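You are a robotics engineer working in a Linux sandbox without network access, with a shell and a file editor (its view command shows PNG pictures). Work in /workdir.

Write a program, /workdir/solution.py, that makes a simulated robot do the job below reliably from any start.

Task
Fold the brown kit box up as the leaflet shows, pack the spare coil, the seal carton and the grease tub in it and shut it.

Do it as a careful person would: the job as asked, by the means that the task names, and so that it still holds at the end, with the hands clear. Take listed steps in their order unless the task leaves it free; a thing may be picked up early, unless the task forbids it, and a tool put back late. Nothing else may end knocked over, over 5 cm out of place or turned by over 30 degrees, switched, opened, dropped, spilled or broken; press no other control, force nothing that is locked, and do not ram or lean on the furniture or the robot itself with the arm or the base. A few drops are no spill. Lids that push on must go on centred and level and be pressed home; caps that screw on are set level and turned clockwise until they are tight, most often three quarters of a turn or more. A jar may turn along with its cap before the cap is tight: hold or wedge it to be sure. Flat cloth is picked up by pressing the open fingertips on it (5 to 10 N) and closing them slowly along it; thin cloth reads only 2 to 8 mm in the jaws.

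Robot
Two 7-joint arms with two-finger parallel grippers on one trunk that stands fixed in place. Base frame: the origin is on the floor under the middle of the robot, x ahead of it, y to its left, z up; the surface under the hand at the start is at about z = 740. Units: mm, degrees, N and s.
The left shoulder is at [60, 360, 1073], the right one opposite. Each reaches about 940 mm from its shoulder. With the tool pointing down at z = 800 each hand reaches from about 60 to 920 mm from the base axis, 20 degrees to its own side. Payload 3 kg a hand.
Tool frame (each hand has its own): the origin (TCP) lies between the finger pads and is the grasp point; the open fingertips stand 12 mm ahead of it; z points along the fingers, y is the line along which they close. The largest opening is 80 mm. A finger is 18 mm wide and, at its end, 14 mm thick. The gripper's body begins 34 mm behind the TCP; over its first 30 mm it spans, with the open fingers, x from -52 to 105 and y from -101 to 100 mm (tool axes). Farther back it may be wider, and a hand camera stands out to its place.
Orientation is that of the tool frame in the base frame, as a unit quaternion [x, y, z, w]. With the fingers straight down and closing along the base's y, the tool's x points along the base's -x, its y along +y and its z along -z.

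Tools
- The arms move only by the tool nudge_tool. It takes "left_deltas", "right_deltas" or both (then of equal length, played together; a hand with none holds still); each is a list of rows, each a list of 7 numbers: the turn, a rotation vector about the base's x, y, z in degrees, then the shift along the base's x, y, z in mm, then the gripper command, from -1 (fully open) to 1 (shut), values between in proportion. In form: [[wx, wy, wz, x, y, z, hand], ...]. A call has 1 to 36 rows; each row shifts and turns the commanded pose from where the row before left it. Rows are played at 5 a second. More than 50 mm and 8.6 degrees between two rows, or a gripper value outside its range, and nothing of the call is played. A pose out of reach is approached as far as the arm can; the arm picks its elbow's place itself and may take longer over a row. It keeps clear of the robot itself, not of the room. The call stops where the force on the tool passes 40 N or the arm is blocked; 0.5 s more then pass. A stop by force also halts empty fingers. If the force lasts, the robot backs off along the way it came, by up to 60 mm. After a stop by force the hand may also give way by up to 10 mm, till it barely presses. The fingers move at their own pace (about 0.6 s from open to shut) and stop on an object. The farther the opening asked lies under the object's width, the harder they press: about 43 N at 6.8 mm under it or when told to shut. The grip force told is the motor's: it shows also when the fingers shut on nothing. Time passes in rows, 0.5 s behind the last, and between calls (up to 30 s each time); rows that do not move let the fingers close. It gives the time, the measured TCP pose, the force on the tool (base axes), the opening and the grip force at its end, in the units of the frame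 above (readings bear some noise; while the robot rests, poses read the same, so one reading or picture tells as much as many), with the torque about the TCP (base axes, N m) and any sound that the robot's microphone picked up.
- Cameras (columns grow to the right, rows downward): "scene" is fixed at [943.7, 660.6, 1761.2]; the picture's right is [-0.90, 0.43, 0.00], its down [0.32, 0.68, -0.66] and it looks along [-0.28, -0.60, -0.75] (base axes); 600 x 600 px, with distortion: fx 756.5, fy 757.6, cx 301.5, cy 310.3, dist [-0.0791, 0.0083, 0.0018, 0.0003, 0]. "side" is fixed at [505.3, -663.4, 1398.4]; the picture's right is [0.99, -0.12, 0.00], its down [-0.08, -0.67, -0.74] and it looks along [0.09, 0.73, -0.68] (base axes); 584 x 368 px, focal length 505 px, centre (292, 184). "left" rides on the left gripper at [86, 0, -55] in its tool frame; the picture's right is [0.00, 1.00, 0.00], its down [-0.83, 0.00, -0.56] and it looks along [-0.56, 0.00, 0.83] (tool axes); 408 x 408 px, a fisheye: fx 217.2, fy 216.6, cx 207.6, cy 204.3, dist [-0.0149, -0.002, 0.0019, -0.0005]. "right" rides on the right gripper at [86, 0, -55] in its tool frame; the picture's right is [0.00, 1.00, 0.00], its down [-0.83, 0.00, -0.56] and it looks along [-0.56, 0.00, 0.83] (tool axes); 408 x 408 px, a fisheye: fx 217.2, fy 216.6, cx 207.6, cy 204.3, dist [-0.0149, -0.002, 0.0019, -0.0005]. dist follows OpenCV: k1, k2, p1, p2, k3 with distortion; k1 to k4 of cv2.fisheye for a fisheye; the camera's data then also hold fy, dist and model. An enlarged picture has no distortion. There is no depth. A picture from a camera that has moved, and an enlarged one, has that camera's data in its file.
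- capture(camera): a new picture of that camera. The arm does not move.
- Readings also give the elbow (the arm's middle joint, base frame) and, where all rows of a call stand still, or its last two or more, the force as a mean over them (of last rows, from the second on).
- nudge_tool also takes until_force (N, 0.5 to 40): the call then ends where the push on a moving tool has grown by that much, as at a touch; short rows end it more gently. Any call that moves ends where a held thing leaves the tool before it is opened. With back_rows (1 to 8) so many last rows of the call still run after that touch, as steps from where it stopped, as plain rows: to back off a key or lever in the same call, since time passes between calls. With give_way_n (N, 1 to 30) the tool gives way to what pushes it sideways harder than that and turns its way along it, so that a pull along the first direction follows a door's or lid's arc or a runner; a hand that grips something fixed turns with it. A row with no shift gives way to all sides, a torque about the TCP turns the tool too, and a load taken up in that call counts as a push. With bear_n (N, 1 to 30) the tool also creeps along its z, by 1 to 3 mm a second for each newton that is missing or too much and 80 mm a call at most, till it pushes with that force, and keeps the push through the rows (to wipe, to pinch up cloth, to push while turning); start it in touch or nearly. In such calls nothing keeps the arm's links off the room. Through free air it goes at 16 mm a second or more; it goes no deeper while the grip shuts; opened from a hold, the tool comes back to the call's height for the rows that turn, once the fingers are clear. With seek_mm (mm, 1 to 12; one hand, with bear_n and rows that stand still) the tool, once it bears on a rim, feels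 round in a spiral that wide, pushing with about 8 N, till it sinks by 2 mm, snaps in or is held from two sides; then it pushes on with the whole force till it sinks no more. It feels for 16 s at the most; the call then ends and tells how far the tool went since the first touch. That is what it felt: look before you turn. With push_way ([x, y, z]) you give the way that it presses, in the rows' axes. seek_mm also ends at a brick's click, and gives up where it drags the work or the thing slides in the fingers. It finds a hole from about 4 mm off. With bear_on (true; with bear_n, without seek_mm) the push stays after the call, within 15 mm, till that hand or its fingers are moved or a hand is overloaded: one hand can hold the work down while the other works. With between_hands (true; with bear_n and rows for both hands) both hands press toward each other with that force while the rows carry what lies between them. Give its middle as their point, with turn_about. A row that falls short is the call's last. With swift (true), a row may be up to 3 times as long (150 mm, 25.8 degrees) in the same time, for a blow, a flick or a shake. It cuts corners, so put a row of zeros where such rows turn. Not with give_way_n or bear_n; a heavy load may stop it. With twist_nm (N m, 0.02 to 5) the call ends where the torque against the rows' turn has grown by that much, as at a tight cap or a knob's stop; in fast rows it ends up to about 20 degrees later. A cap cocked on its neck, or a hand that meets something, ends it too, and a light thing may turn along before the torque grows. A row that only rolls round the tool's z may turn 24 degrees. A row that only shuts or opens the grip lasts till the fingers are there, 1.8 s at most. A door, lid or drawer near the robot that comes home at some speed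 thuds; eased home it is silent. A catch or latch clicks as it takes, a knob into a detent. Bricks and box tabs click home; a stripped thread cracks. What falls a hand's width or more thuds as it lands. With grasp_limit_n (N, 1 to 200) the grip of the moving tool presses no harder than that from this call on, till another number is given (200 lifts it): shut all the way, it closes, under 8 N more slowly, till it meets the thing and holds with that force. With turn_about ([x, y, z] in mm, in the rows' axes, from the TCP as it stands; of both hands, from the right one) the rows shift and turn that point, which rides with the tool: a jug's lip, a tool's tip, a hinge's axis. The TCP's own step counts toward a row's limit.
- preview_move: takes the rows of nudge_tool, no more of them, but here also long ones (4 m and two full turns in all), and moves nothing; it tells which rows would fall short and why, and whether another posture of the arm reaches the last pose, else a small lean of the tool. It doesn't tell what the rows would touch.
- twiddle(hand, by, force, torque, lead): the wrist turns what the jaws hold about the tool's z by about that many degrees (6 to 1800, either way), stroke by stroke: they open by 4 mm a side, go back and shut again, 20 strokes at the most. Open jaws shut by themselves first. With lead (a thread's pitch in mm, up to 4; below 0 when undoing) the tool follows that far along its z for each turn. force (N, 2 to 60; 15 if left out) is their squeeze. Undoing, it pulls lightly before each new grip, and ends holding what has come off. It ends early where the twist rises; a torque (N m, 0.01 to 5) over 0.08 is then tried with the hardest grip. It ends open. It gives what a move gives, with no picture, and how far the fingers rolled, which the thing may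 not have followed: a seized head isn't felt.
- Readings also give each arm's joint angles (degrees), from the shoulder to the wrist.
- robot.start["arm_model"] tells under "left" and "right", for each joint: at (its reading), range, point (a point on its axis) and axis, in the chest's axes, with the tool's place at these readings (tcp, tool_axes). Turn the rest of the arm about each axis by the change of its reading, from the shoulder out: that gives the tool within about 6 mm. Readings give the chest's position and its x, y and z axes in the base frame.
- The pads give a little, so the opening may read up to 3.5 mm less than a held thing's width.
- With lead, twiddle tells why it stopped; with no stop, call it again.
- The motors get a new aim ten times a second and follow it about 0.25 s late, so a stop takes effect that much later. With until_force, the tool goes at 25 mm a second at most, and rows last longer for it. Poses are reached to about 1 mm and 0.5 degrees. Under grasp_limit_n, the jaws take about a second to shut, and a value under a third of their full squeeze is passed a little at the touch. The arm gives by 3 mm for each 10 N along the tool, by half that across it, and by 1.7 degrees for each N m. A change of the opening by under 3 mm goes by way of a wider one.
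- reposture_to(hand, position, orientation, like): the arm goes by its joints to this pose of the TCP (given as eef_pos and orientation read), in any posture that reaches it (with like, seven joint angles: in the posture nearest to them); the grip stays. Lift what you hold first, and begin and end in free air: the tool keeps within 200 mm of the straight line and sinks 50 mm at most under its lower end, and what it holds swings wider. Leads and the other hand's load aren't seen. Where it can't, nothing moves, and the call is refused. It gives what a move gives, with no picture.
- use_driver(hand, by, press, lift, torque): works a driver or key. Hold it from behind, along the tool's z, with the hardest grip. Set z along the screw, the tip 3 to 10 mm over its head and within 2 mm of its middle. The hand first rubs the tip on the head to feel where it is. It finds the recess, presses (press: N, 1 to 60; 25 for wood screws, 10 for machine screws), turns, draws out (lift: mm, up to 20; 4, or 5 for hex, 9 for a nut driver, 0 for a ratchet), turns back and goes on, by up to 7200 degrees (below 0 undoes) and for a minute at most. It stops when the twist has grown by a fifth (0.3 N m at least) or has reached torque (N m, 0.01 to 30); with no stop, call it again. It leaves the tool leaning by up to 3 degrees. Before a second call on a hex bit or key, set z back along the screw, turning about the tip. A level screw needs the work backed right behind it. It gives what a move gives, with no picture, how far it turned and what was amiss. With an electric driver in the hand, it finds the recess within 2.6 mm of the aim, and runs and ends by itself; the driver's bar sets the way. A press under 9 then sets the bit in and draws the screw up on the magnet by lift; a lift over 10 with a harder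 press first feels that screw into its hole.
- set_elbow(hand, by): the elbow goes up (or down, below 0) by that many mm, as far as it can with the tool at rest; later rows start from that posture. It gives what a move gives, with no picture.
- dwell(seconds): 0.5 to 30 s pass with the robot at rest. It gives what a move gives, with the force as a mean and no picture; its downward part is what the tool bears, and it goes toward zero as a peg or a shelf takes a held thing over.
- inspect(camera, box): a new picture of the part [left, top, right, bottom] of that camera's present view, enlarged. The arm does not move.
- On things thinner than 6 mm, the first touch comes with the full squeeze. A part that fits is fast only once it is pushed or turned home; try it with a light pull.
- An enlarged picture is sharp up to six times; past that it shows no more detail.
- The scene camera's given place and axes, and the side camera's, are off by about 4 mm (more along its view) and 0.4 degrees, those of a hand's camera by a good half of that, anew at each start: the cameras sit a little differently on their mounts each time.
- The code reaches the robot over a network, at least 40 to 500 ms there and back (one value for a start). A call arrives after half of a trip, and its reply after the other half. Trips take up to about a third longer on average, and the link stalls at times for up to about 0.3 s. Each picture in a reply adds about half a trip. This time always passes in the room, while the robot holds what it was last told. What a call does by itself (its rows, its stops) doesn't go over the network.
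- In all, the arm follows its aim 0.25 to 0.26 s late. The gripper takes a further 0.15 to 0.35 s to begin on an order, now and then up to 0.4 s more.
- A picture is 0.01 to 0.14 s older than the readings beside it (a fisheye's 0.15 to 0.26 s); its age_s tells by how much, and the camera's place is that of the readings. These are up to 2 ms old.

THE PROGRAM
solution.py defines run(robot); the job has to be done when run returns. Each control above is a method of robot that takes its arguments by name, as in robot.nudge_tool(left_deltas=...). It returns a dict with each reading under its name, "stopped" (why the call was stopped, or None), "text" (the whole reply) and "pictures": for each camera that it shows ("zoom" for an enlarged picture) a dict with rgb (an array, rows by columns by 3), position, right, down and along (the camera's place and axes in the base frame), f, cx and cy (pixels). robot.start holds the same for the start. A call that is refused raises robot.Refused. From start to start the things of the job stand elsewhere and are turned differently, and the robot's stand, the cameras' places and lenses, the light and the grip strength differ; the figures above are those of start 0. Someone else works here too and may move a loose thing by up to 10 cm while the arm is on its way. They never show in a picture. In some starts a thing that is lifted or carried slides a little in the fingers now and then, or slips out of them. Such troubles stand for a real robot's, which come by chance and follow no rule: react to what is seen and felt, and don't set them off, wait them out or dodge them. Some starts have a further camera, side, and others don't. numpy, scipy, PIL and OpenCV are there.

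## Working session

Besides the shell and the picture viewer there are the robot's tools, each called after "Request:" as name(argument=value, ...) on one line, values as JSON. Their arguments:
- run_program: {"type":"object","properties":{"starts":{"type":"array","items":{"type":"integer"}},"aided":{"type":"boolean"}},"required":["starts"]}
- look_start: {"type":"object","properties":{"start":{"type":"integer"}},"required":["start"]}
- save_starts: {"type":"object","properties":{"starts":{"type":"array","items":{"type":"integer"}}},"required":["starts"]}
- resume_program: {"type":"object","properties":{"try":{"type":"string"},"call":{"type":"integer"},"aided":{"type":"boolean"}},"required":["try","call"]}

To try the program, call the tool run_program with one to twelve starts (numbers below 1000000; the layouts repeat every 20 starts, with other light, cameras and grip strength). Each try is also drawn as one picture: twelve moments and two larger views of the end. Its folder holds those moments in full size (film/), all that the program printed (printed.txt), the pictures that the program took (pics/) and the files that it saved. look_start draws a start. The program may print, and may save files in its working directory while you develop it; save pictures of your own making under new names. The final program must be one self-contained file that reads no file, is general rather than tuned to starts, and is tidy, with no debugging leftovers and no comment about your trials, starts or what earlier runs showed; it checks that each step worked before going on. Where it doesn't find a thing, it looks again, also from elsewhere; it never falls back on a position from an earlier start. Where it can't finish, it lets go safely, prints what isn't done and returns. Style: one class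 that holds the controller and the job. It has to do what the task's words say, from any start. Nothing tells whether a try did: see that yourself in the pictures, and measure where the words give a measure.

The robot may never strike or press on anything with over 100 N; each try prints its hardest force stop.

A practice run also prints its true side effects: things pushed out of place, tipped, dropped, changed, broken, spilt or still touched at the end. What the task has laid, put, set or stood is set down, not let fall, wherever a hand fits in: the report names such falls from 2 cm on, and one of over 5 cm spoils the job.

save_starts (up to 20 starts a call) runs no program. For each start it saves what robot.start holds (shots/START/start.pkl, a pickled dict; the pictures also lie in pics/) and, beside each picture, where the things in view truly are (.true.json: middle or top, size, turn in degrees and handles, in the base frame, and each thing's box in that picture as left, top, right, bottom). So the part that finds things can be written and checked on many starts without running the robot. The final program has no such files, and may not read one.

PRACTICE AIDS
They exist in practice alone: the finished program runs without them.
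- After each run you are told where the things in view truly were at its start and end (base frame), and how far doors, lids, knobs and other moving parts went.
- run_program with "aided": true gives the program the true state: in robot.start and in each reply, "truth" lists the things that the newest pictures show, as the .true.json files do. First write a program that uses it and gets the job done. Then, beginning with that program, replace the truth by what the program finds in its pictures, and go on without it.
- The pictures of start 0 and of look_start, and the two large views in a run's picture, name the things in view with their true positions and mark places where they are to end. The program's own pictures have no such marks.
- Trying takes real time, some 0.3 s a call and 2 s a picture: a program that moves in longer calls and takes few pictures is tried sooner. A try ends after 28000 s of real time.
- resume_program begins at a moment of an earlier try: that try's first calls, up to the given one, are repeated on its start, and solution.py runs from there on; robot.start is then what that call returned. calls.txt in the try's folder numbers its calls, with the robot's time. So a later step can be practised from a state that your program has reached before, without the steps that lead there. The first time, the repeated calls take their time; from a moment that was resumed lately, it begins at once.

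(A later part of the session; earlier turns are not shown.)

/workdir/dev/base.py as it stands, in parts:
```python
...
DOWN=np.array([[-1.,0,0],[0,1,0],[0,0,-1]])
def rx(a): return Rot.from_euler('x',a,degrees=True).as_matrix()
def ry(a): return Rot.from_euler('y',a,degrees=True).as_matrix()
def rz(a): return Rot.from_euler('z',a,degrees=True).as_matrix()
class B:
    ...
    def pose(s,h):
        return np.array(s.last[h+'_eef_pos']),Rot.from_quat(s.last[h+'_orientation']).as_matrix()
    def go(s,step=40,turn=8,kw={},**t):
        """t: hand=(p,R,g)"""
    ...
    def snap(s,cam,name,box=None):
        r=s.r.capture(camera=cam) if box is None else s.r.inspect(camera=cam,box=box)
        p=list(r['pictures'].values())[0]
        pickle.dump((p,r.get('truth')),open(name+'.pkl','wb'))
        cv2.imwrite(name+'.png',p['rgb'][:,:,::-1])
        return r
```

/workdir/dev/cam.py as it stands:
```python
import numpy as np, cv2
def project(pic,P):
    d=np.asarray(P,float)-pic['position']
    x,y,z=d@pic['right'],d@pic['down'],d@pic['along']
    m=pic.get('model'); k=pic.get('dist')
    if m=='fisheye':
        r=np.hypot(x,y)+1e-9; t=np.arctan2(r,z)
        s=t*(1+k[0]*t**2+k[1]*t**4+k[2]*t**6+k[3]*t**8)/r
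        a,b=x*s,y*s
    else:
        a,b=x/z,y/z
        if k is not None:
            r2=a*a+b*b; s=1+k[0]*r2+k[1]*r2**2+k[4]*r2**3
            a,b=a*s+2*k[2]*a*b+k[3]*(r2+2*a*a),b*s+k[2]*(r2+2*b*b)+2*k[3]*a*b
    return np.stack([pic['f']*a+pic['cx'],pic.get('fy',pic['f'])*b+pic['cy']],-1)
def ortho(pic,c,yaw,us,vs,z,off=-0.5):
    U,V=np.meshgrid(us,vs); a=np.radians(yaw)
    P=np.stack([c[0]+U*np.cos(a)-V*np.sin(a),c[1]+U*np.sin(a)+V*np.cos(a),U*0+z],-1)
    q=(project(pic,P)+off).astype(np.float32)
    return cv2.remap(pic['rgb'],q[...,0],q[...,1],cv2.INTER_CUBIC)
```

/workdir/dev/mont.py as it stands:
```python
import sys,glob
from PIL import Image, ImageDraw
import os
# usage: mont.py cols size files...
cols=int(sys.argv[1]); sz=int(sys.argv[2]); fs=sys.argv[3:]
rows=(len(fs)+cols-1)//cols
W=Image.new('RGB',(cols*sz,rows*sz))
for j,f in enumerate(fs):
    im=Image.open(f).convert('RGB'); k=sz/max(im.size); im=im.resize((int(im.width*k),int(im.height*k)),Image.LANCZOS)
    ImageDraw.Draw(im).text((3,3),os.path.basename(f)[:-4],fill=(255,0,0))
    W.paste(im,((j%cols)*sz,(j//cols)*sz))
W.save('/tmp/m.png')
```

View /tmp/m.png

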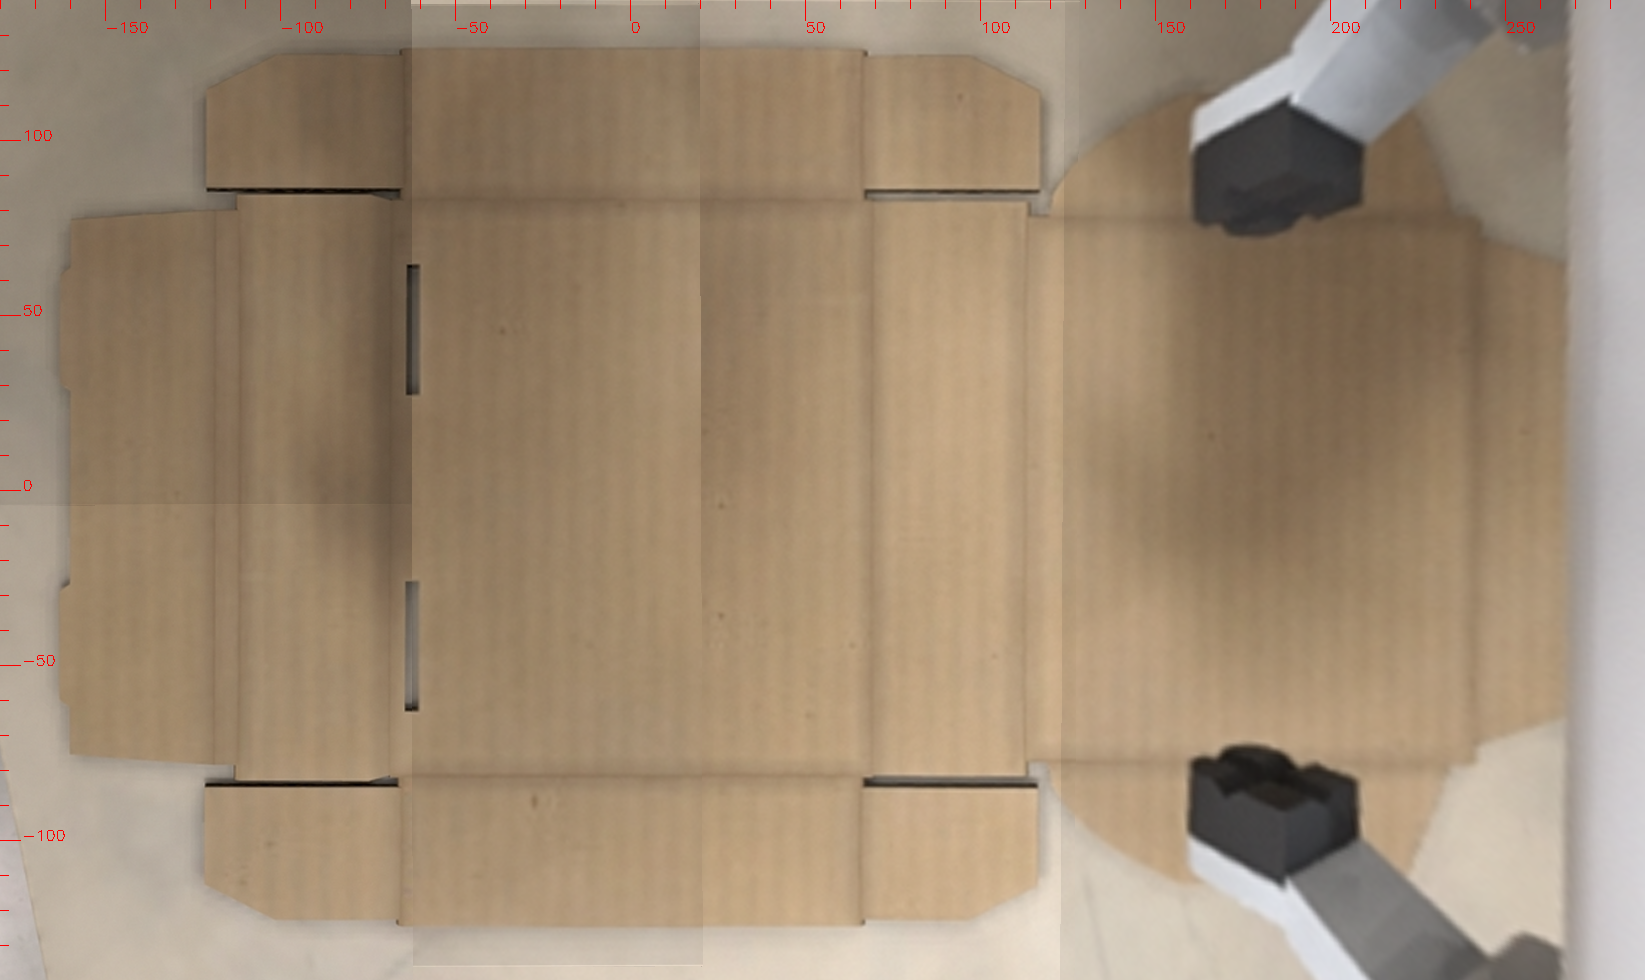

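```bash
cd /workdir; cat dev/base.py > solution.py; cat >> solution.py <<'EOF'
def run(robot):
    b=B(robot)
    # left camera looks level along -y at the right hand
    R=rz(-90)@ry(-55.75)@DOWN
    c=np.array([500,220,1020.])
    b.go(left=(c-R@[86,0,-55],R,-1),right=([500,-130,1000],DOWN,-1))
    b.go(left=(c-R@[86,0,-55],R,-1))
    for n,a,g in (('a',0,-1),('b',-90,-1),('c',-90,1),('d',90,1)):
        b.go(right=([500,-130,1000],rz(a/2)@DOWN,g))
        b.go(right=([500,-130,1000],rz(a)@DOWN,g))
        b.go(right=([500,-130,1000],rz(a)@DOWN,g))
        b.snap('left',n+'0')
        b.snap('left',n+'1',[127,160,287,320])
        r=b.snap('left',n+'2',[172,170,242,240])
        print(n,r['right_eef_pos'],r['right_orientation'],r['right_gripper_width'],r['left_eef_pos'])
        pickle.dump({k:v for k,v in r.items() if k!='pictures'},open(n+'_read.pkl','wb'))
EOF
python3 -c "import mujoco" ; python3 -c "import matplotlib"; python3 -c "import numba"; which gcc g++ cc
```

```text
Traceback (most recent call last):
  File "<string>", line 1, in <module>
    import matplotlib
ModuleNotFoundError: No module named 'matplotlib'
Traceback (most recent call last):
  File "<string>", line 1, in <module>
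    import numba
ModuleNotFoundError: No module named 'numba'
which: no gcc in (/usr/local/sbin:/usr/local/bin:/usr/sbin:/usr/bin:/sbin:/bin)
which: no g++ in (/usr/local/sbin:/usr/local/bin:/usr/sbin:/usr/bin:/sbin:/bin)
which: no cc in (/usr/local/sbin:/usr/local/bin:/usr/sbin:/usr/bin:/sbin:/bin)
```

Request:
run_program(starts=[0])

```text
start 0: the program crashed; ended at 9 s after 8 calls; force stops 0; side effects: none; picture: runs/005_start0/film.png
truly, at the start (base frame, mm): brown kit box middle [551.0, -33.0, 741.0], turned -101.0 degrees; spare coil middle [527.0, 181.0, 754.0], turned 120.0 degrees; brown kit box inside top [553.0, -34.0, 743.0], turned -101.0 degrees; seal carton middle [693.0, 196.0, 753.0], turned 73.0 degrees; grease tub middle [635.0, -268.0, 754.0], turned 151.0 degrees; brown kit box right side middle [530.0, -134.0, 741.0], turned to 0.0 degrees (shut 90.0, open 0.0); brown kit box right back ear middle [619.0, -152.0, 741.0], turned to 0.0 degrees (shut 90.0, open 0.0); brown kit box right front ear middle [440.0, -116.0, 741.0], turned to -0.0 degrees (shut 90.0, open 0.0); brown kit box right lid wing middle [708.0, -160.0, 741.0], turned to 0.0 degrees (shut 90.0, open 0.0); locating ring middle [538.0, 402.0, 745.0], turned 90.0 degrees; sprue bush middle [628.0, 407.0, 761.0], turned -90.0 degrees; brown kit box left front ear middle [481.0, 86.0, 741.0], turned to -0.0 degrees (shut 90.0, open 0.0); brown kit box back wall middle [640.0, -51.0, 741.0], turned to -0.0 degrees (shut 90.0, open 0.0); brown kit box left side middle [572.0, 68.0, 741.0], turned to 0.0 degrees (shut 90.0, open 0.0); spacer block middle [443.0, 457.0, 757.0], turned -90.0 degrees; lifting eye middle [688.0, 407.0, 773.0], turned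 -90.0 degrees
truly, at the end (base frame, mm): brown kit box middle [551.0, -33.0, 741.0], turned -101.0 degrees; spare coil middle [527.0, 181.0, 754.0], turned 120.0 degrees; brown kit box inside top [553.0, -34.0, 743.0], turned -101.0 degrees; seal carton middle [693.0, 196.0, 753.0], turned 73.0 degrees; grease tub middle [635.0, -268.0, 754.0], turned 151.0 degrees; brown kit box right side middle [530.0, -134.0, 741.0], turned to 0.0 degrees (shut 90.0, open 0.0); brown kit box right front ear middle [440.0, -116.0, 741.0], turned to -0.0 degrees (shut 90.0, open 0.0); brown kit box right back ear middle [619.0, -152.0, 741.0], turned to 0.0 degrees (shut 90.0, open 0.0); brown kit box front wall middle [462.0, -15.0, 741.0], turned to -0.0 degrees (shut 90.0, open 0.0); brown kit box wall top middle [438.0, -10.0, 741.0], turned to -0.0 degrees (shut 90.0, open 0.0); brown kit box inner wall middle [414.0, -5.0, 741.0], turned to 0.0 degrees (shut 90.0, open 0.0); brown kit box back wall middle [640.0, -51.0, 741.0], turned to -0.0 degrees (shut 90.0, open 0.0); brown kit box left front ear middle [481.0, 86.0, 741.0], turned to -0.0 degrees (shut 90.0, open 0.0); brown kit box left side middle [572.0, 68.0, 741.0], turned to 0.0 degrees (shut 90.0, open 0.0); brown kit box right lid wing middle [708.0, -160.0, 741.0], turned to 0.0 degrees (shut 90.0, open 0.0); brown kit box lid middle [724.0, -68.0, 741.0], turned to 0.0 degrees (shut 90.0, open 0.0)
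truly, parts that move: brown kit box right side turns from 90 (shut) to 0 (open) degrees: 0 at the start, 0 to 0 on the way, 0 at the end; brown kit box right back ear turns from 90 (shut) to 0 (open) degrees: 0 at the start, 0 to 0 on the way, 0 at the end; brown kit box right front ear turns from 90 (shut) to 0 (open) degrees: -0 at the start, -0 to -0 on the way, -0 at the end; brown kit box right lid wing turns from 90 (shut) to 0 (open) degrees: 0 at the start, 0 to 0 on the way, 0 at the end; brown kit box left front ear turns from 90 (shut) to 0 (open) degrees: -0 at the start, -0 to -0 on the way, -0 at the end; brown kit box back wall turns from 90 (shut) to 0 (open) degrees: -0 at the start, -0 to -0 on the way, -0 at the end; brown kit box left side turns from 90 (shut) to 0 (open) degrees: 0 at the start, 0 to 0 on the way, 0 at the end; brown kit box front wall turns from 90 (shut) to 0 (open) degrees: -0 at the start, -0 to -0 on the way, -0 at the end
Traceback (most recent call last):
  File "solution.py", line 49, in run
    print(n,r['right_eef_pos'],r['right_orientation'],r['right_gripper_width'],r['left_eef_pos'])
            ~^^^^^^^^^^^^^^^^^
KeyError: 'right_eef_pos'
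```

```bash
cd /workdir; sed -i "s/r=b.snap('left',n+'2',\[172,170,242,240\])/b.snap('left',n+'2',[172,170,242,240]); r=b.last/" solution.py; python3 -c "import mujoco; print(mujoco.__version__)"
```

```text
3.10.0
```

Request:
run_program(starts=[0])

```text
start 0: the program ran to its end; ended at 31 s after 26 calls; force stops 0; side effects: none; picture: runs/006_start0/film.png
truly, at the start (base frame, mm): brown kit box middle [551.0, -33.0, 741.0], turned -101.0 degrees; spare coil middle [527.0, 181.0, 754.0], turned 120.0 degrees; brown kit box inside top [553.0, -34.0, 743.0], turned -101.0 degrees; seal carton middle [693.0, 196.0, 753.0], turned 73.0 degrees; grease tub middle [635.0, -268.0, 754.0], turned 151.0 degrees; brown kit box right side middle [530.0, -134.0, 741.0], turned to 0.0 degrees (shut 90.0, open 0.0); brown kit box right back ear middle [619.0, -152.0, 741.0], turned to 0.0 degrees (shut 90.0, open 0.0); brown kit box right front ear middle [440.0, -116.0, 741.0], turned to -0.0 degrees (shut 90.0, open 0.0); brown kit box right lid wing middle [708.0, -160.0, 741.0], turned to 0.0 degrees (shut 90.0, open 0.0); locating ring middle [538.0, 402.0, 745.0], turned 90.0 degrees; sprue bush middle [628.0, 407.0, 761.0], turned -90.0 degrees; brown kit box left front ear middle [481.0, 86.0, 741.0], turned to -0.0 degrees (shut 90.0, open 0.0); brown kit box back wall middle [640.0, -51.0, 741.0], turned to -0.0 degrees (shut 90.0, open 0.0); brown kit box left side middle [572.0, 68.0, 741.0], turned to 0.0 degrees (shut 90.0, open 0.0); spacer block middle [443.0, 457.0, 757.0], turned -90.0 degrees; lifting eye middle [688.0, 407.0, 773.0], turned -90.0 degrees
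truly, at the end (base frame, mm): brown kit box middle [551.0, -33.0, 741.0], turned -101.0 degrees; spare coil middle [527.0, 181.0, 754.0], turned 120.0 degrees; brown kit box inside top [553.0, -34.0, 743.0], turned -101.0 degrees; seal carton middle [693.0, 196.0, 753.0], turned 73.0 degrees; grease tub middle [635.0, -268.0, 754.0], turned 151.0 degrees; brown kit box right side middle [530.0, -134.0, 741.0], turned to 0.0 degrees (shut 90.0, open 0.0); brown kit box right front ear middle [440.0, -116.0, 741.0], turned to -0.0 degrees (shut 90.0, open 0.0); brown kit box front wall middle [462.0, -15.0, 741.0], turned to -0.0 degrees (shut 90.0, open 0.0); brown kit box right back ear middle [619.0, -152.0, 741.0], turned to 0.0 degrees (shut 90.0, open 0.0); brown kit box wall top middle [438.0, -10.0, 741.0], turned to -0.0 degrees (shut 90.0, open 0.0); brown kit box inner wall middle [414.0, -5.0, 741.0], turned to 0.0 degrees (shut 90.0, open 0.0); brown kit box back wall middle [640.0, -51.0, 741.0], turned to -0.0 degrees (shut 90.0, open 0.0); brown kit box left front ear middle [481.0, 86.0, 741.0], turned to -0.0 degrees (shut 90.0, open 0.0); brown kit box left side middle [572.0, 68.0, 741.0], turned to 0.0 degrees (shut 90.0, open 0.0); brown kit box right lid wing middle [708.0, -160.0, 741.0], turned to 0.0 degrees (shut 90.0, open 0.0); brown kit box lid middle [724.0, -68.0, 741.0], turned to 0.0 degrees (shut 90.0, open 0.0)
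truly, parts that move: brown kit box right side turns from 90 (shut) to 0 (open) degrees: 0 at the start, 0 to 0 on the way, 0 at the end; brown kit box right back ear turns from 90 (shut) to 0 (open) degrees: 0 at the start, 0 to 0 on the way, 0 at the end; brown kit box right front ear turns from 90 (shut) to 0 (open) degrees: -0 at the start, -0 to -0 on the way, -0 at the end; brown kit box right lid wing turns from 90 (shut) to 0 (open) degrees: 0 at the start, 0 to 0 on the way, 0 at the end; brown kit box left front ear turns from 90 (shut) to 0 (open) degrees: -0 at the start, -0 to -0 on the way, -0 at the end; brown kit box back wall turns from 90 (shut) to 0 (open) degrees: -0 at the start, -0 to -0 on the way, -0 at the end; brown kit box left side turns from 90 (shut) to 0 (open) degrees: 0 at the start, 0 to 0 on the way, 0 at the end; brown kit box front wall turns from 90 (shut) to 0 (open) degrees: -0 at the start, -0 to -0 on the way, -0 at the end
a [500.4, -129.8, 999.5] [0.0, 1.0, 0.0, 0.0] 79.9 [500.2, 125.4, 1059.3]
b [500.7, -130.2, 1000.1] [0.706, 0.708, -0.001, 0.001] 79.9 [500.3, 125.4, 1059.2]
c [499.9, -129.9, 1001.2] [0.705, 0.709, 0.003, -0.003] 0.0 [500.3, 125.5, 1059.2]
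d [499.8, -129.9, 1001.3] [-0.706, 0.708, -0.001, -0.001] 0.0 [500.2, 125.4, 1059.3]
```

```bash
cd /workdir/runs/006_start0; python3 ../../dev/mont.py 4 408 a0.png b0.png c0.png d0.png a1.png b1.png c1.png d1.png a2.png b2.png c2.png d2.png
```

```text
(no output)
```

View /tmp/m.png

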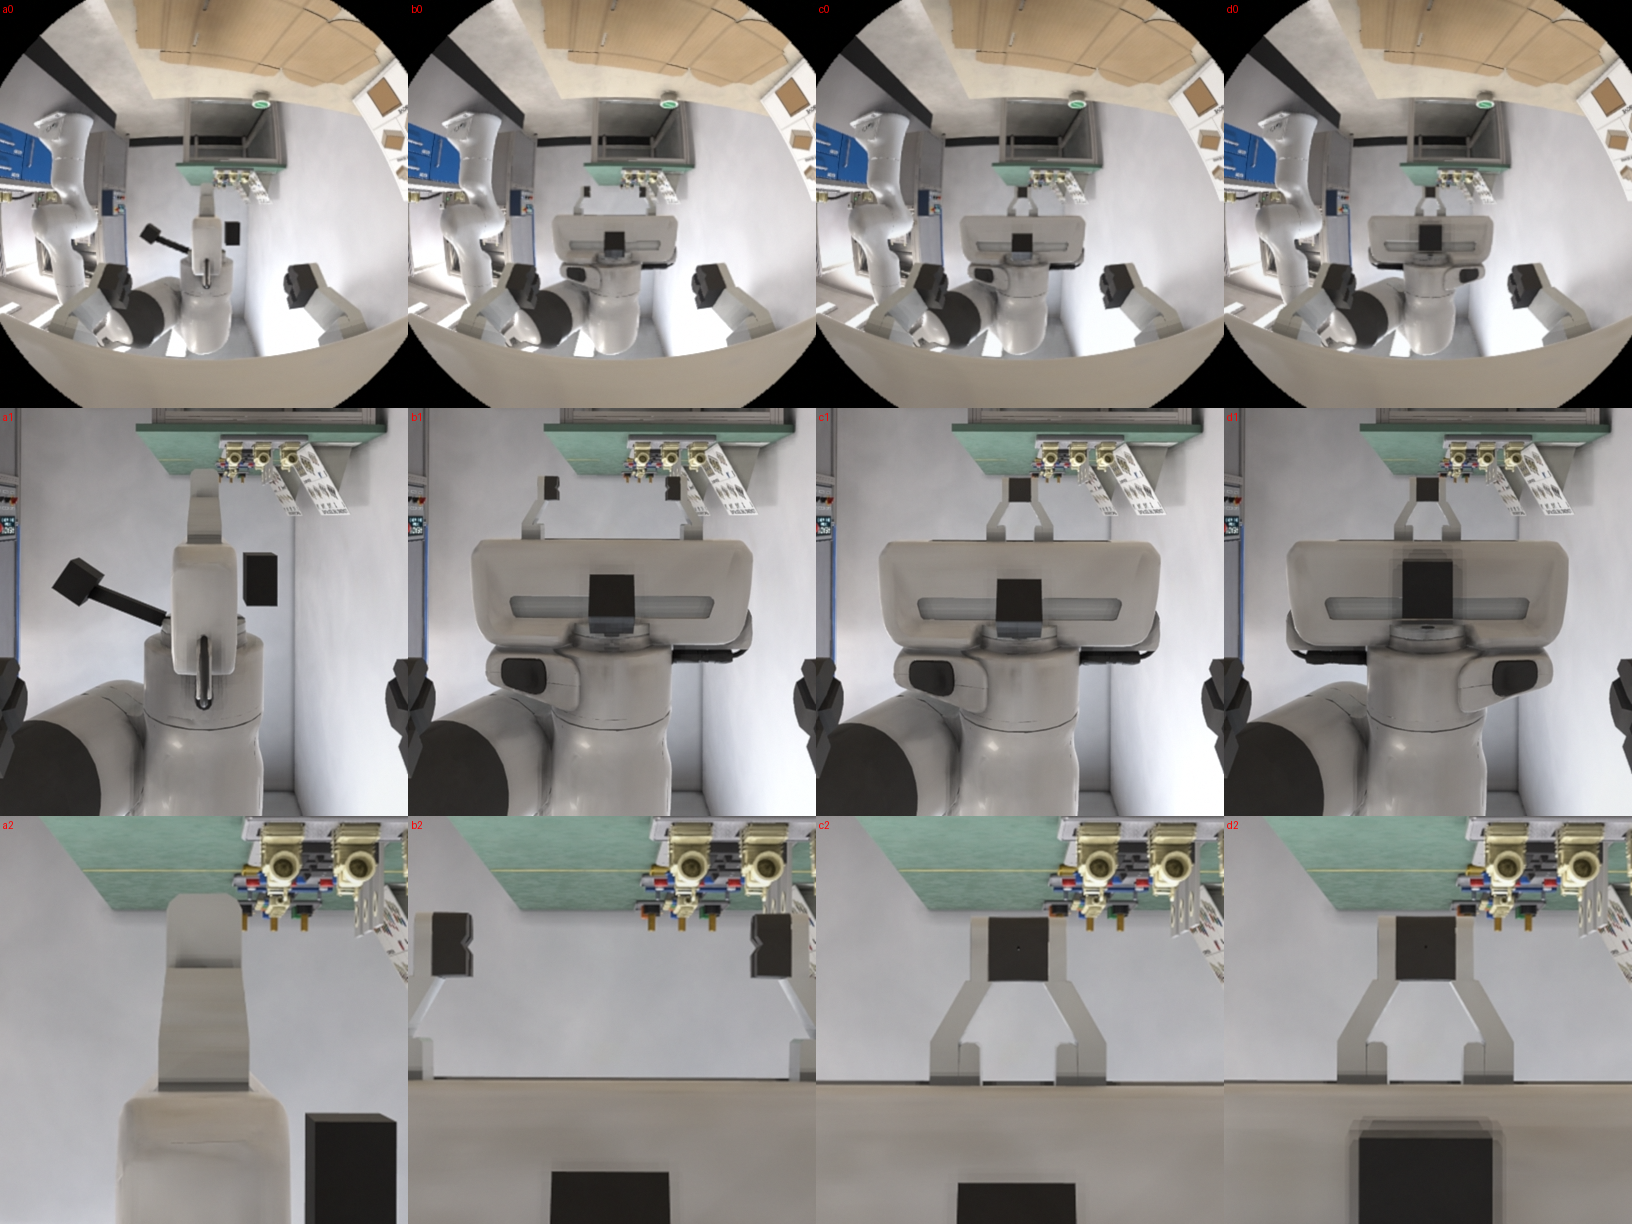

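```bash
cd /workdir/dev; python3 - <<'EOF'
import pickle,numpy as np,cv2
from cam import *
from scipy.spatial.transform import Rotation as Rot
outs=[]
def view(n,k,ax,off,S,rng,zr):
    p,_=pickle.load(open(f'../runs/006_start0/{n}{k}.pkl','rb')); r=pickle.load(open(f'../runs/006_start0/{n}_read.pkl','rb'))
    R=Rot.from_quat(r['right_orientation']).as_matrix(); t=np.array(r['right_eef_pos'])
    A,Z=np.meshgrid(np.arange(-rng,rng,1/S),np.arange(zr[0],zr[1],1/S))
    P=t+A[...,None]*R[:,ax]+Z[...,None]*R[:,2]+np.array([0,off,0])
    q=(project(p,P)-.5).astype(np.float32)
    o=cv2.remap(p['rgb'],q[...,0],q[...,1],cv2.INTER_CUBIC)
    st=10 if S>5 else 20
    for a in range(-200,200,st):
        x=int((a+rng)*S); cv2.line(o,(x,0),(x,o.shape[0]),(255,0,0) if a==0 else (255,160,160),1); cv2.putText(o,str(a),(x,12),0,0.4,(255,0,0),1)
    for z in range(-300,40,st):
        y=int((z-zr[0])*S); cv2.line(o,(0,y),(o.shape[1],y),(255,0,0) if z==0 else (255,160,160),1); cv2.putText(o,str(z),(0,y),0,0.4,(255,0,0),1)
    return o
a=np.hstack([view('a',2,0,50,10,40,(-50,20)),view('c',2,1,9,10,40,(-50,20))])
b=np.hstack([view('a',1,0,0,10/3,120,(-160,20)),view('c',1,1,10,10/3,120,(-160,20))])
cv2.imwrite('/tmp/m.png',np.vstack([a,b[:,:1600]])[...,::-1])
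EOF
```

```text
(no output)
```

View /tmp/m.png

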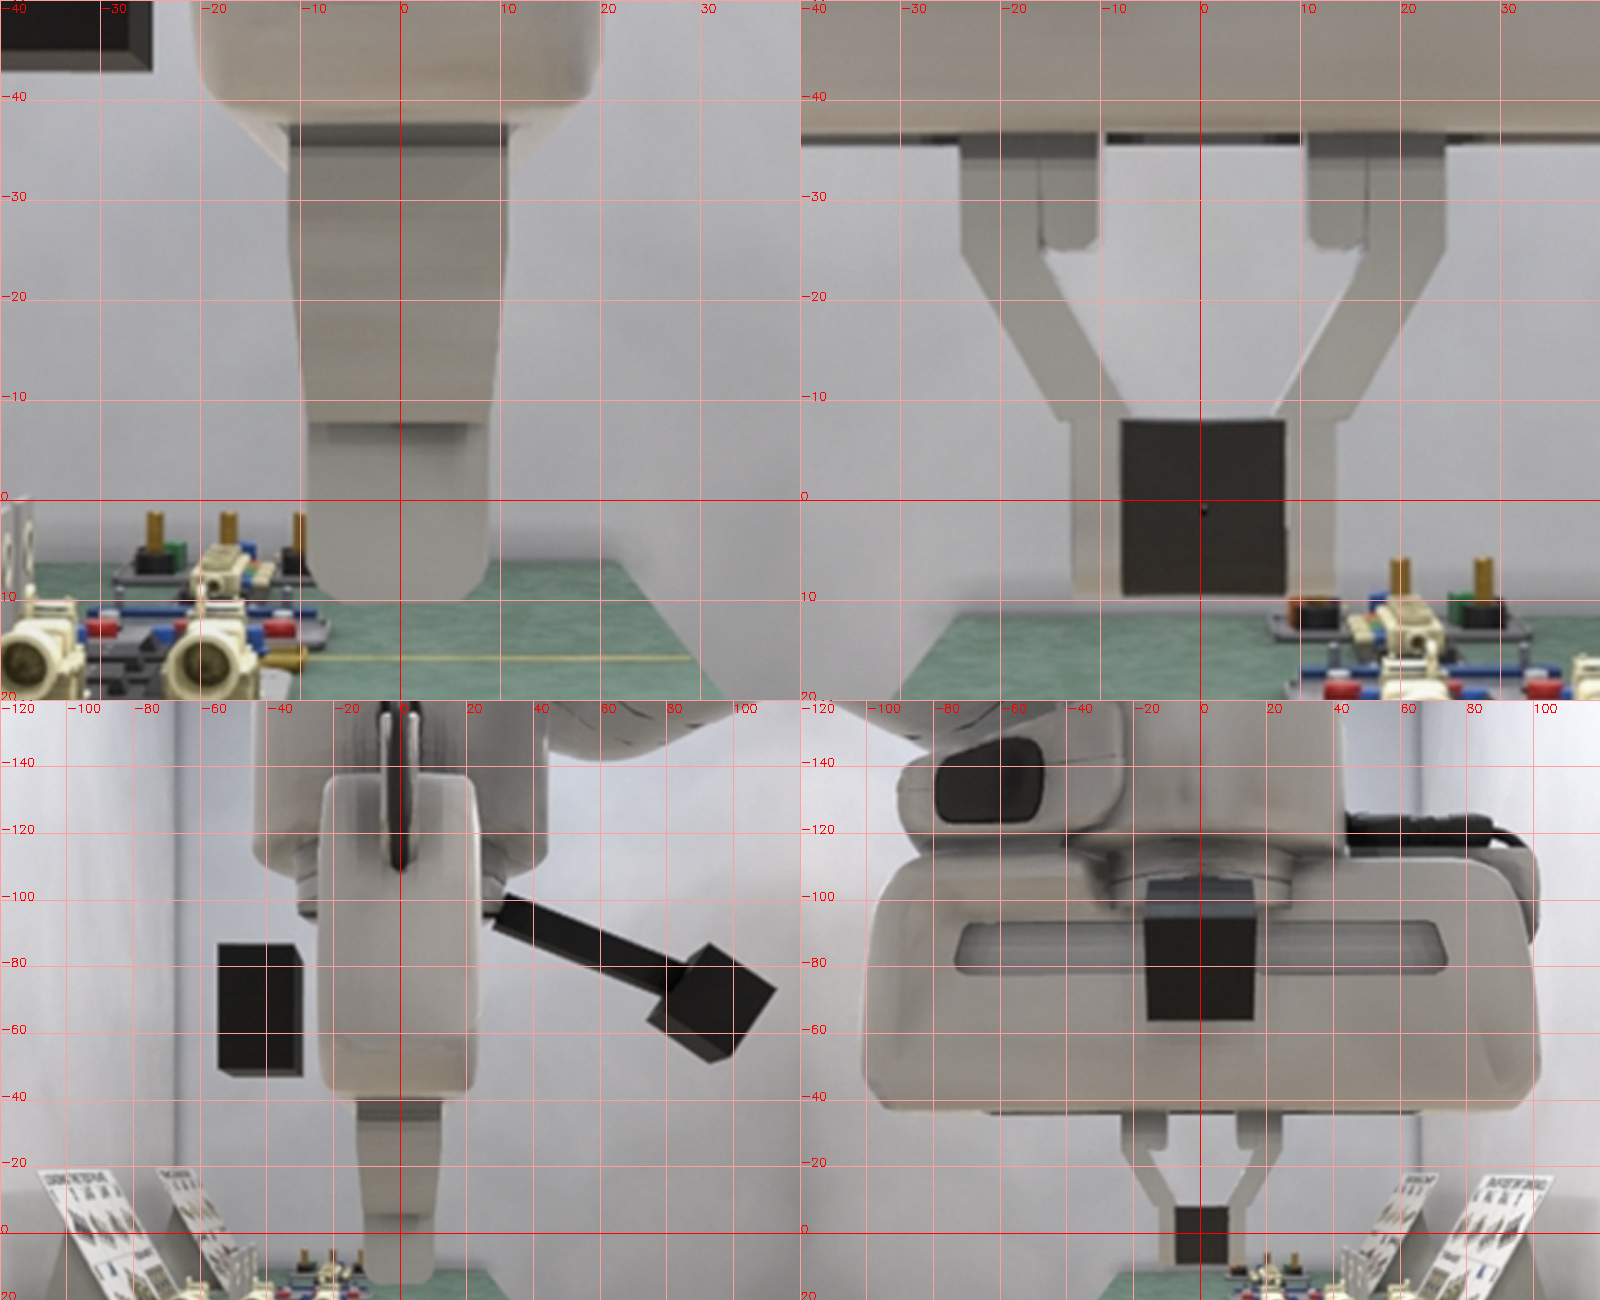

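```bash
cd /workdir; cat >> dev/base.py <<'EOF'
    def truth(s,cams=('scene',)):
        T={}
        for c in cams:
            for t in s.r.capture(camera=c).get('truth',[]): T[t['name'].replace('brown kit box','').strip()]=t
        return T
    def show(s,tag,keys=None):
        T={t['name'].replace('brown kit box','').strip():t for t in s.last.get('truth',[])}
        o=' '.join(f"{''.join(w[0] for w in k.split())}={t['now']:.0f}" for k,t in sorted(T.items()) if 'now' in t and abs(t['now'])>0.6)
        b=T.get('')
        snd=[l for l in s.last['text'].split('\n') if not l.startswith(('left_','right_','time','chest')) and 'joints allow' not in l]
        print(tag,o,'| box',b and (b['centre'],b['yaw'],b['tilt']),'| F',s.last['left_force'],s.last['right_force'],*snd)
EOF
cat dev/base.py > solution.py; cat >> solution.py <<'EOF'
def run(robot):
    b=B(robot)
    C=np.array([551,-33,740.]); Q=rz(-11.4)
    W=lambda u,v,z: C+Q@[u,v,z]
    RL=Q@rx(-20)@rz(-90)@DOWN
    tipL=np.array([0,0,12.])
    b.go(left=(W(0,65,60)-RL@tipL,RL,1),right=(W(0,-150,100),Q@DOWN,-1))
    b.go(left=(W(0,65,10)-RL@tipL,RL,1))
    b.go(left=(W(0,65,-5)-RL@tipL,RL,1),step=2,kw=dict(until_force=8))
    print(Q.T@(b.pose('left')[0]+RL@tipL-C)); b.show('hold')
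    RR=Q@rx(15)@DOWN
    tip=np.array([0,-40,12.])
    b.go(right=(W(0,-133,15)-RR@tip,RR,-1))
    b.go(right=(W(0,-133,-5)-RR@tip,RR,-1),step=2,kw=dict(until_force=3))
    p=Q.T@(b.pose('right')[0]+b.pose('right')[1]@tip-C); print(p); b.show('table')
    z0=p[2]+1
    b.go(right=(W(0,-133,z0)-RR@tip,RR,-1))
    b.go(right=(W(0,-120,z0)-RR@tip,RR,-1),step=1,kw=dict(until_force=3))
    p=Q.T@(b.pose('right')[0]+b.pose('right')[1]@tip-C); print(p); b.show('edge')
    b.snap('right','e0'); b.snap('scene','e0s')
    r=-81.5-p[1]
    for a in (5,10,20,30,45,60):
        a_=np.radians(a)
        b.go(right=(W(0,-81.5-r*np.cos(a_),z0+r*np.sin(a_))-RR@tip,RR,-1),step=3)
        b.show(f'arc {a}')
    b.snap('right','e1'); b.snap('scene','e1s')
    b.go(right=(W(0,-130,35)-RR@tip,RR,-1),step=5); b.show('rel')
    b.last=robot.dwell(seconds=10); b.show('wait')
    print(b.last['truth'])
EOF
```

```text
(no output)
```

Request:
run_program(starts=[0], aided=true)

```text
start 0: the program ran to its end; ended at 39 s after 19 calls; force stops 0; side effects: none; picture: runs/007_start0/film.png
truly, at the start (base frame, mm): brown kit box middle [551.0, -33.0, 741.0], turned -101.0 degrees; spare coil middle [527.0, 181.0, 754.0], turned 120.0 degrees; brown kit box inside top [553.0, -34.0, 743.0], turned -101.0 degrees; seal carton middle [693.0, 196.0, 753.0], turned 73.0 degrees; grease tub middle [635.0, -268.0, 754.0], turned 151.0 degrees; brown kit box right side middle [530.0, -134.0, 741.0], turned to 0.0 degrees (shut 90.0, open 0.0); brown kit box right back ear middle [619.0, -152.0, 741.0], turned to 0.0 degrees (shut 90.0, open 0.0); brown kit box right front ear middle [440.0, -116.0, 741.0], turned to -0.0 degrees (shut 90.0, open 0.0); brown kit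 box right lid wing middle [708.0, -160.0, 741.0], turned to 0.0 degrees (shut 90.0, open 0.0); locating ring middle [538.0, 402.0, 745.0], turned 90.0 degrees; sprue bush middle [628.0, 407.0, 761.0], turned -90.0 degrees; brown kit box left front ear middle [481.0, 86.0, 741.0], turned to -0.0 degrees (shut 90.0, open 0.0); brown kit box back wall middle [640.0, -51.0, 741.0], turned to -0.0 degrees (shut 90.0, open 0.0); brown kit box left side middle [572.0, 68.0, 741.0], turned to 0.0 degrees (shut 90.0, open 0.0); spacer block middle [443.0, 457.0, 757.0], turned -90.0 degrees; lifting eye middle [688.0, 407.0, 773.0], turned -90.0 degrees
truly, at the end (base frame, mm): brown kit box middle [551.0, -33.0, 742.0], turned -101.0 degrees; spare coil middle [527.0, 181.0, 754.0], turned 120.0 degrees; brown kit box inside top [553.0, -33.0, 743.0], turned -101.0 degrees; seal carton middle [693.0, 196.0, 753.0], turned 73.0 degrees; grease tub middle [635.0, -268.0, 754.0], turned 151.0 degrees; brown kit box left side middle [572.0, 68.0, 742.0], turned to 0.0 degrees (shut 90.0, open 0.0); brown kit box right side middle [531.0, -134.0, 742.0], turned to -0.0 degrees (shut 90.0, open 0.0); brown kit box left front ear middle [481.0, 87.0, 742.0], turned to 0.0 degrees (shut 90.0, open 0.0); brown kit box left back ear middle [660.0, 50.0, 742.0], turned to 0.0 degrees (shut 90.0, open 0.0); brown kit box right back ear middle [619.0, -151.0, 742.0], turned to 0.0 degrees (shut 90.0, open 0.0); brown kit box right front ear middle [440.0, -115.0, 742.0], turned to 0.0 degrees (shut 90.0, open 0.0); brown kit box front wall middle [462.0, -15.0, 742.0], turned to 0.0 degrees (shut 90.0, open 0.0); brown kit box back wall middle [640.0, -51.0, 742.0], turned to -0.0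 degrees (shut 90.0, open 0.0); brown kit box wall top middle [438.0, -10.0, 742.0], turned to -0.0 degrees (shut 90.0, open 0.0); brown kit box inner wall middle [414.0, -5.0, 742.0], turned to -0.0 degrees (shut 90.0, open 0.0); brown kit box left lid wing middle [745.0, 23.0, 741.0], turned to 0.0 degrees (shut 90.0, open 0.0)
truly, parts that move: brown kit box right side turns from 90 (shut) to 0 (open) degrees: 0 at the start, 0 to 0 on the way, -0 at the end; brown kit box right back ear turns from 90 (shut) to 0 (open) degrees: 0 at the start, 0 to 0 on the way, 0 at the end; brown kit box right front ear turns from 90 (shut) to 0 (open) degrees: -0 at the start, -0 to -0 on the way, 0 at the end; brown kit box right lid wing turns from 90 (shut) to 0 (open) degrees: 0 at the start, 0 to 0 on the way, -0 at the end; brown kit box left front ear turns from 90 (shut) to 0 (open) degrees: -0 at the start, -0 to -0 on the way, 0 at the end; brown kit box back wall turns from 90 (shut) to 0 (open) degrees: -0 at the start, -0 to -0 on the way, -0 at the end; brown kit box left side turns from 90 (shut) to 0 (open) degrees: 0 at the start, 0 to 0 on the way, 0 at the end; brown kit box left back ear turns from 90 (shut) to 0 (open) degrees: 0 at the start, 0 to 0 on the way, 0 at the end
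0], 'size': [60.0, 40.0, 26.0], 'yaw': 73.0, 'tilt': 0, 'foot_top_z': [740.0, 766.0]}, {'name': 'grease tub', 'centre': [635.0, -268.0, 754.0], 'size': [44.0, 44.0, 27.0], 'yaw': 151.0, 'tilt': 0, 'foot_top_z': [740.0, 767.0]}, {'name': 'brown kit box left side', 'centre': [572.0, 68.0, 742.0], 'moves': 'turns', 'axis': [0.98, -0.2, 0.0], 'pivot': [567.0, 47.0, 742.0], 'now': 0.0, 'shut_open': [90.0, 0.0]}, {'name': 'brown kit box right side', 'centre': [531.0, -134.0, 742.0], 'moves': 'turns', 'axis': [-0.98, 0.2, 0.0], 'pivot': [535.0, -113.0, 742.0], 'now': -0.0, 'shut_open': [90.0, 0.0]}, {'name': 'brown kit box left front ear', 'centre': [481.0, 87.0, 742.0], 'handles': [[458.0, 82.0, 742.0]], 'moves': 'turns', 'axis': [0.2, 0.98, 0.0], 'pivot': [507.0, 82.0, 742.0], 'now': 0.0, 'shut_open': [90.0, 0.0]}, {'name': 'brown kit box left back ear', 'centre': [660.0, 50.0, 742.0], 'handles': [[676.0, 38.0, 742.0]], 'moves': 'turns', 'axis': [-0.2, -0.98, 0.0], 'pivot': [636.0, 56.0, 742.0], 'now': 0.0, 'shut_open': [90.0, 0.0]}, {'name': 'brown kit box right back ear', 'centre': [619.0, -151.0, 742.0], 'handles': [[637.0, -151.0, 742.0]], 'moves': 'turns', 'axis': [-0.2, -0.98, 0.0], 'pivot': [595.0, -147.0, 742.0], 'now': 0.0, 'shut_open': [90.0, 0.0]}, {'name': 'brown kit box right front ear', 'centre': [440.0, -115.0, 742.0], 'handles': [[420.0, -107.0, 742.0]], 'moves': 'turns', 'axis': [0.2, 0.98, 0.0], 'pivot': [466.0, -121.0, 742.0], 'now': 0.0, 'shut_open': [90.0, 0.0]}, {'name': 'brown kit box front wall', 'centre': [462.0, -15.0, 742.0], 'moves': 'turns', 'axis': [0.2, 0.98, 0.0], 'pivot': [483.0, -19.0, 742.0], 'now': 0.0, 'shut_open': [90.0, 0.0]}, {'name': 'brown kit box back wall', 'centre': [640.0, -51.0, 742.0], 'moves': 'turns', 'axis': [-0.2, -0.98, 0.0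], 'pivot': [619.0, -46.0, 742.0], 'now': -0.0, 'shut_open': [90.0, 0.0]}, {'name': 'brown kit box wall top', 'centre': [438.0, -10.0, 742.0], 'moves': 'turns', 'axis': [0.2, 0.98, 0.0], 'pivot': [441.0, -10.0, 742.0], 'now': -0.0, 'shut_open': [90.0, 0.0]}, {'name': 'brown kit box inner wall', 'centre': [414.0, -5.0, 742.0], 'handles': [[401.0, -2.0, 742.0]], 'moves': 'turns', 'axis': [0.2, 0.98, 0.0], 'pivot': [435.0, -9.0, 742.0], 'now': -0.0, 'shut_open': [90.0, 0.0]}, {'name': 'brown kit box left lid wing', 'centre': [745.0, 23.0, 741.0], 'handles': [[757.0, 32.0, 741.0]], 'moves': 'turns', 'axis': [0.98, -0.2, 0.0], 'pivot': [739.0, 8.0, 741.0], 'now': 0.0, 'shut_open': [90.0, 0.0]}]
```

```bash
cd /workdir/runs/007_start0; cut -c1-300 printed.txt; cat calls.txt; python3 ../../dev/mont.py 2 600 e0.png e0s.png e1.png e1s.png
```

```text
STOP stopped in row 5 (left hand): the force on the tool changed by as much as was asked; the commanded pose now lies on the row's line, as far along as the tool got
[-0.9 66.5  6.3]
hold  | box ([551.0, -33.0, 741.0], -101.0, 0) | F [-0.7, 0.1, 1.1] [0.3, 0.8, -0.9] stopped in row 5 (left hand): the force on the tool changed by as much as was asked; the commanded pose now lies on the row's line, as far along as the tool got
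STOP stopped in row 8 (right hand): the force on the tool changed by as much as was asked; the commanded pose now lies on the row's line, as far along as the tool got
[  -0.2 -133.6    4. ]
table  | box ([551.0, -33.0, 742.0], -101.0, 0) | F [0.3, -0.6, -0.1] [0.7, 0.0, 0.1] stopped in row 8 (right hand): the force on the tool changed by as much as was asked; the commanded pose now lies on the row's line, as far along as the tool got
[   0.2 -119.2    4.7]
edge  | box ([551.0, -33.0, 742.0], -101.0, 0) | F [-0.1, 0.9, 0.4] [-0.6, 0.3, 0.6]
arc 5  | box ([551.0, -33.0, 742.0], -101.0, 0) | F [0.0, 0.8, 0.1] [0.8, -0.6, 0.0]
arc 10  | box ([551.0, -33.0, 742.0], -101.0, 0) | F [0.4, 0.6, -0.5] [0.2, -0.4, -0.1]
arc 20  | box ([551.0, -33.0, 742.0], -101.0, 0) | F [-0.3, -0.8, 0.3] [0.9, -0.4, -0.5]
arc 30  | box ([551.0, -33.0, 742.0], -101.0, 0) | F [0.3, 0.4, -1.0] [0.7, -0.2, 0.2]
arc 45  | box ([551.0, -33.0, 742.0], -101.0, 0) | F [-0.4, 0.5, 1.1] [-0.1, 0.0, 0.0]
arc 60  | box ([551.0, -33.0, 742.0], -101.0, 0) | F [0.0, -0.8, -0.4] [-1.2, -0.1, -0.4]
rel  | box ([551.0, -33.0, 742.0], -101.0, 0) | F [0.3, 0.2, 0.4] [-0.4, -1.4, 0.1]
wait  | box ([551.0, -33.0, 742.0], -101.0, 0) | F [-0.3, -0.4, 0.1] [0.0, 0.0, -0.7]
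[{'name': 'brown kit box', 'centre': [551.0, -33.0, 742.0], 'size': [163.0, 138.0, 3.0], 'yaw': -101.0, 'tilt': 0, 'foot_top_z': [740.0, 743.0]}, {'name': 'spare coil', 'centre': [527.0, 181.0, 754.0], 'size': [36.0, 44.0, 28.0], 'yaw': 120.0, 'tilt': 0, 'foot_top_z': [740.0, 768.0]}, {'name': 'brow
1 3.4 s nudge_tool
2 4.6 s nudge_tool
3 6.5 s nudge_tool
4 8.0 s nudge_tool
5 10.5 s nudge_tool
6 11.5 s nudge_tool
7 14.9 s nudge_tool
8 15.3 s capture
9 15.7 s capture
10 17.2 s nudge_tool
11 18.4 s nudge_tool
12 19.8 s nudge_tool
13 21.2 s nudge_tool
14 22.8 s nudge_tool
15 24.5 s nudge_tool
16 24.8 s capture
17 25.3 s capture
18 27.7 s nudge_tool
19 38.5 s dwell
```

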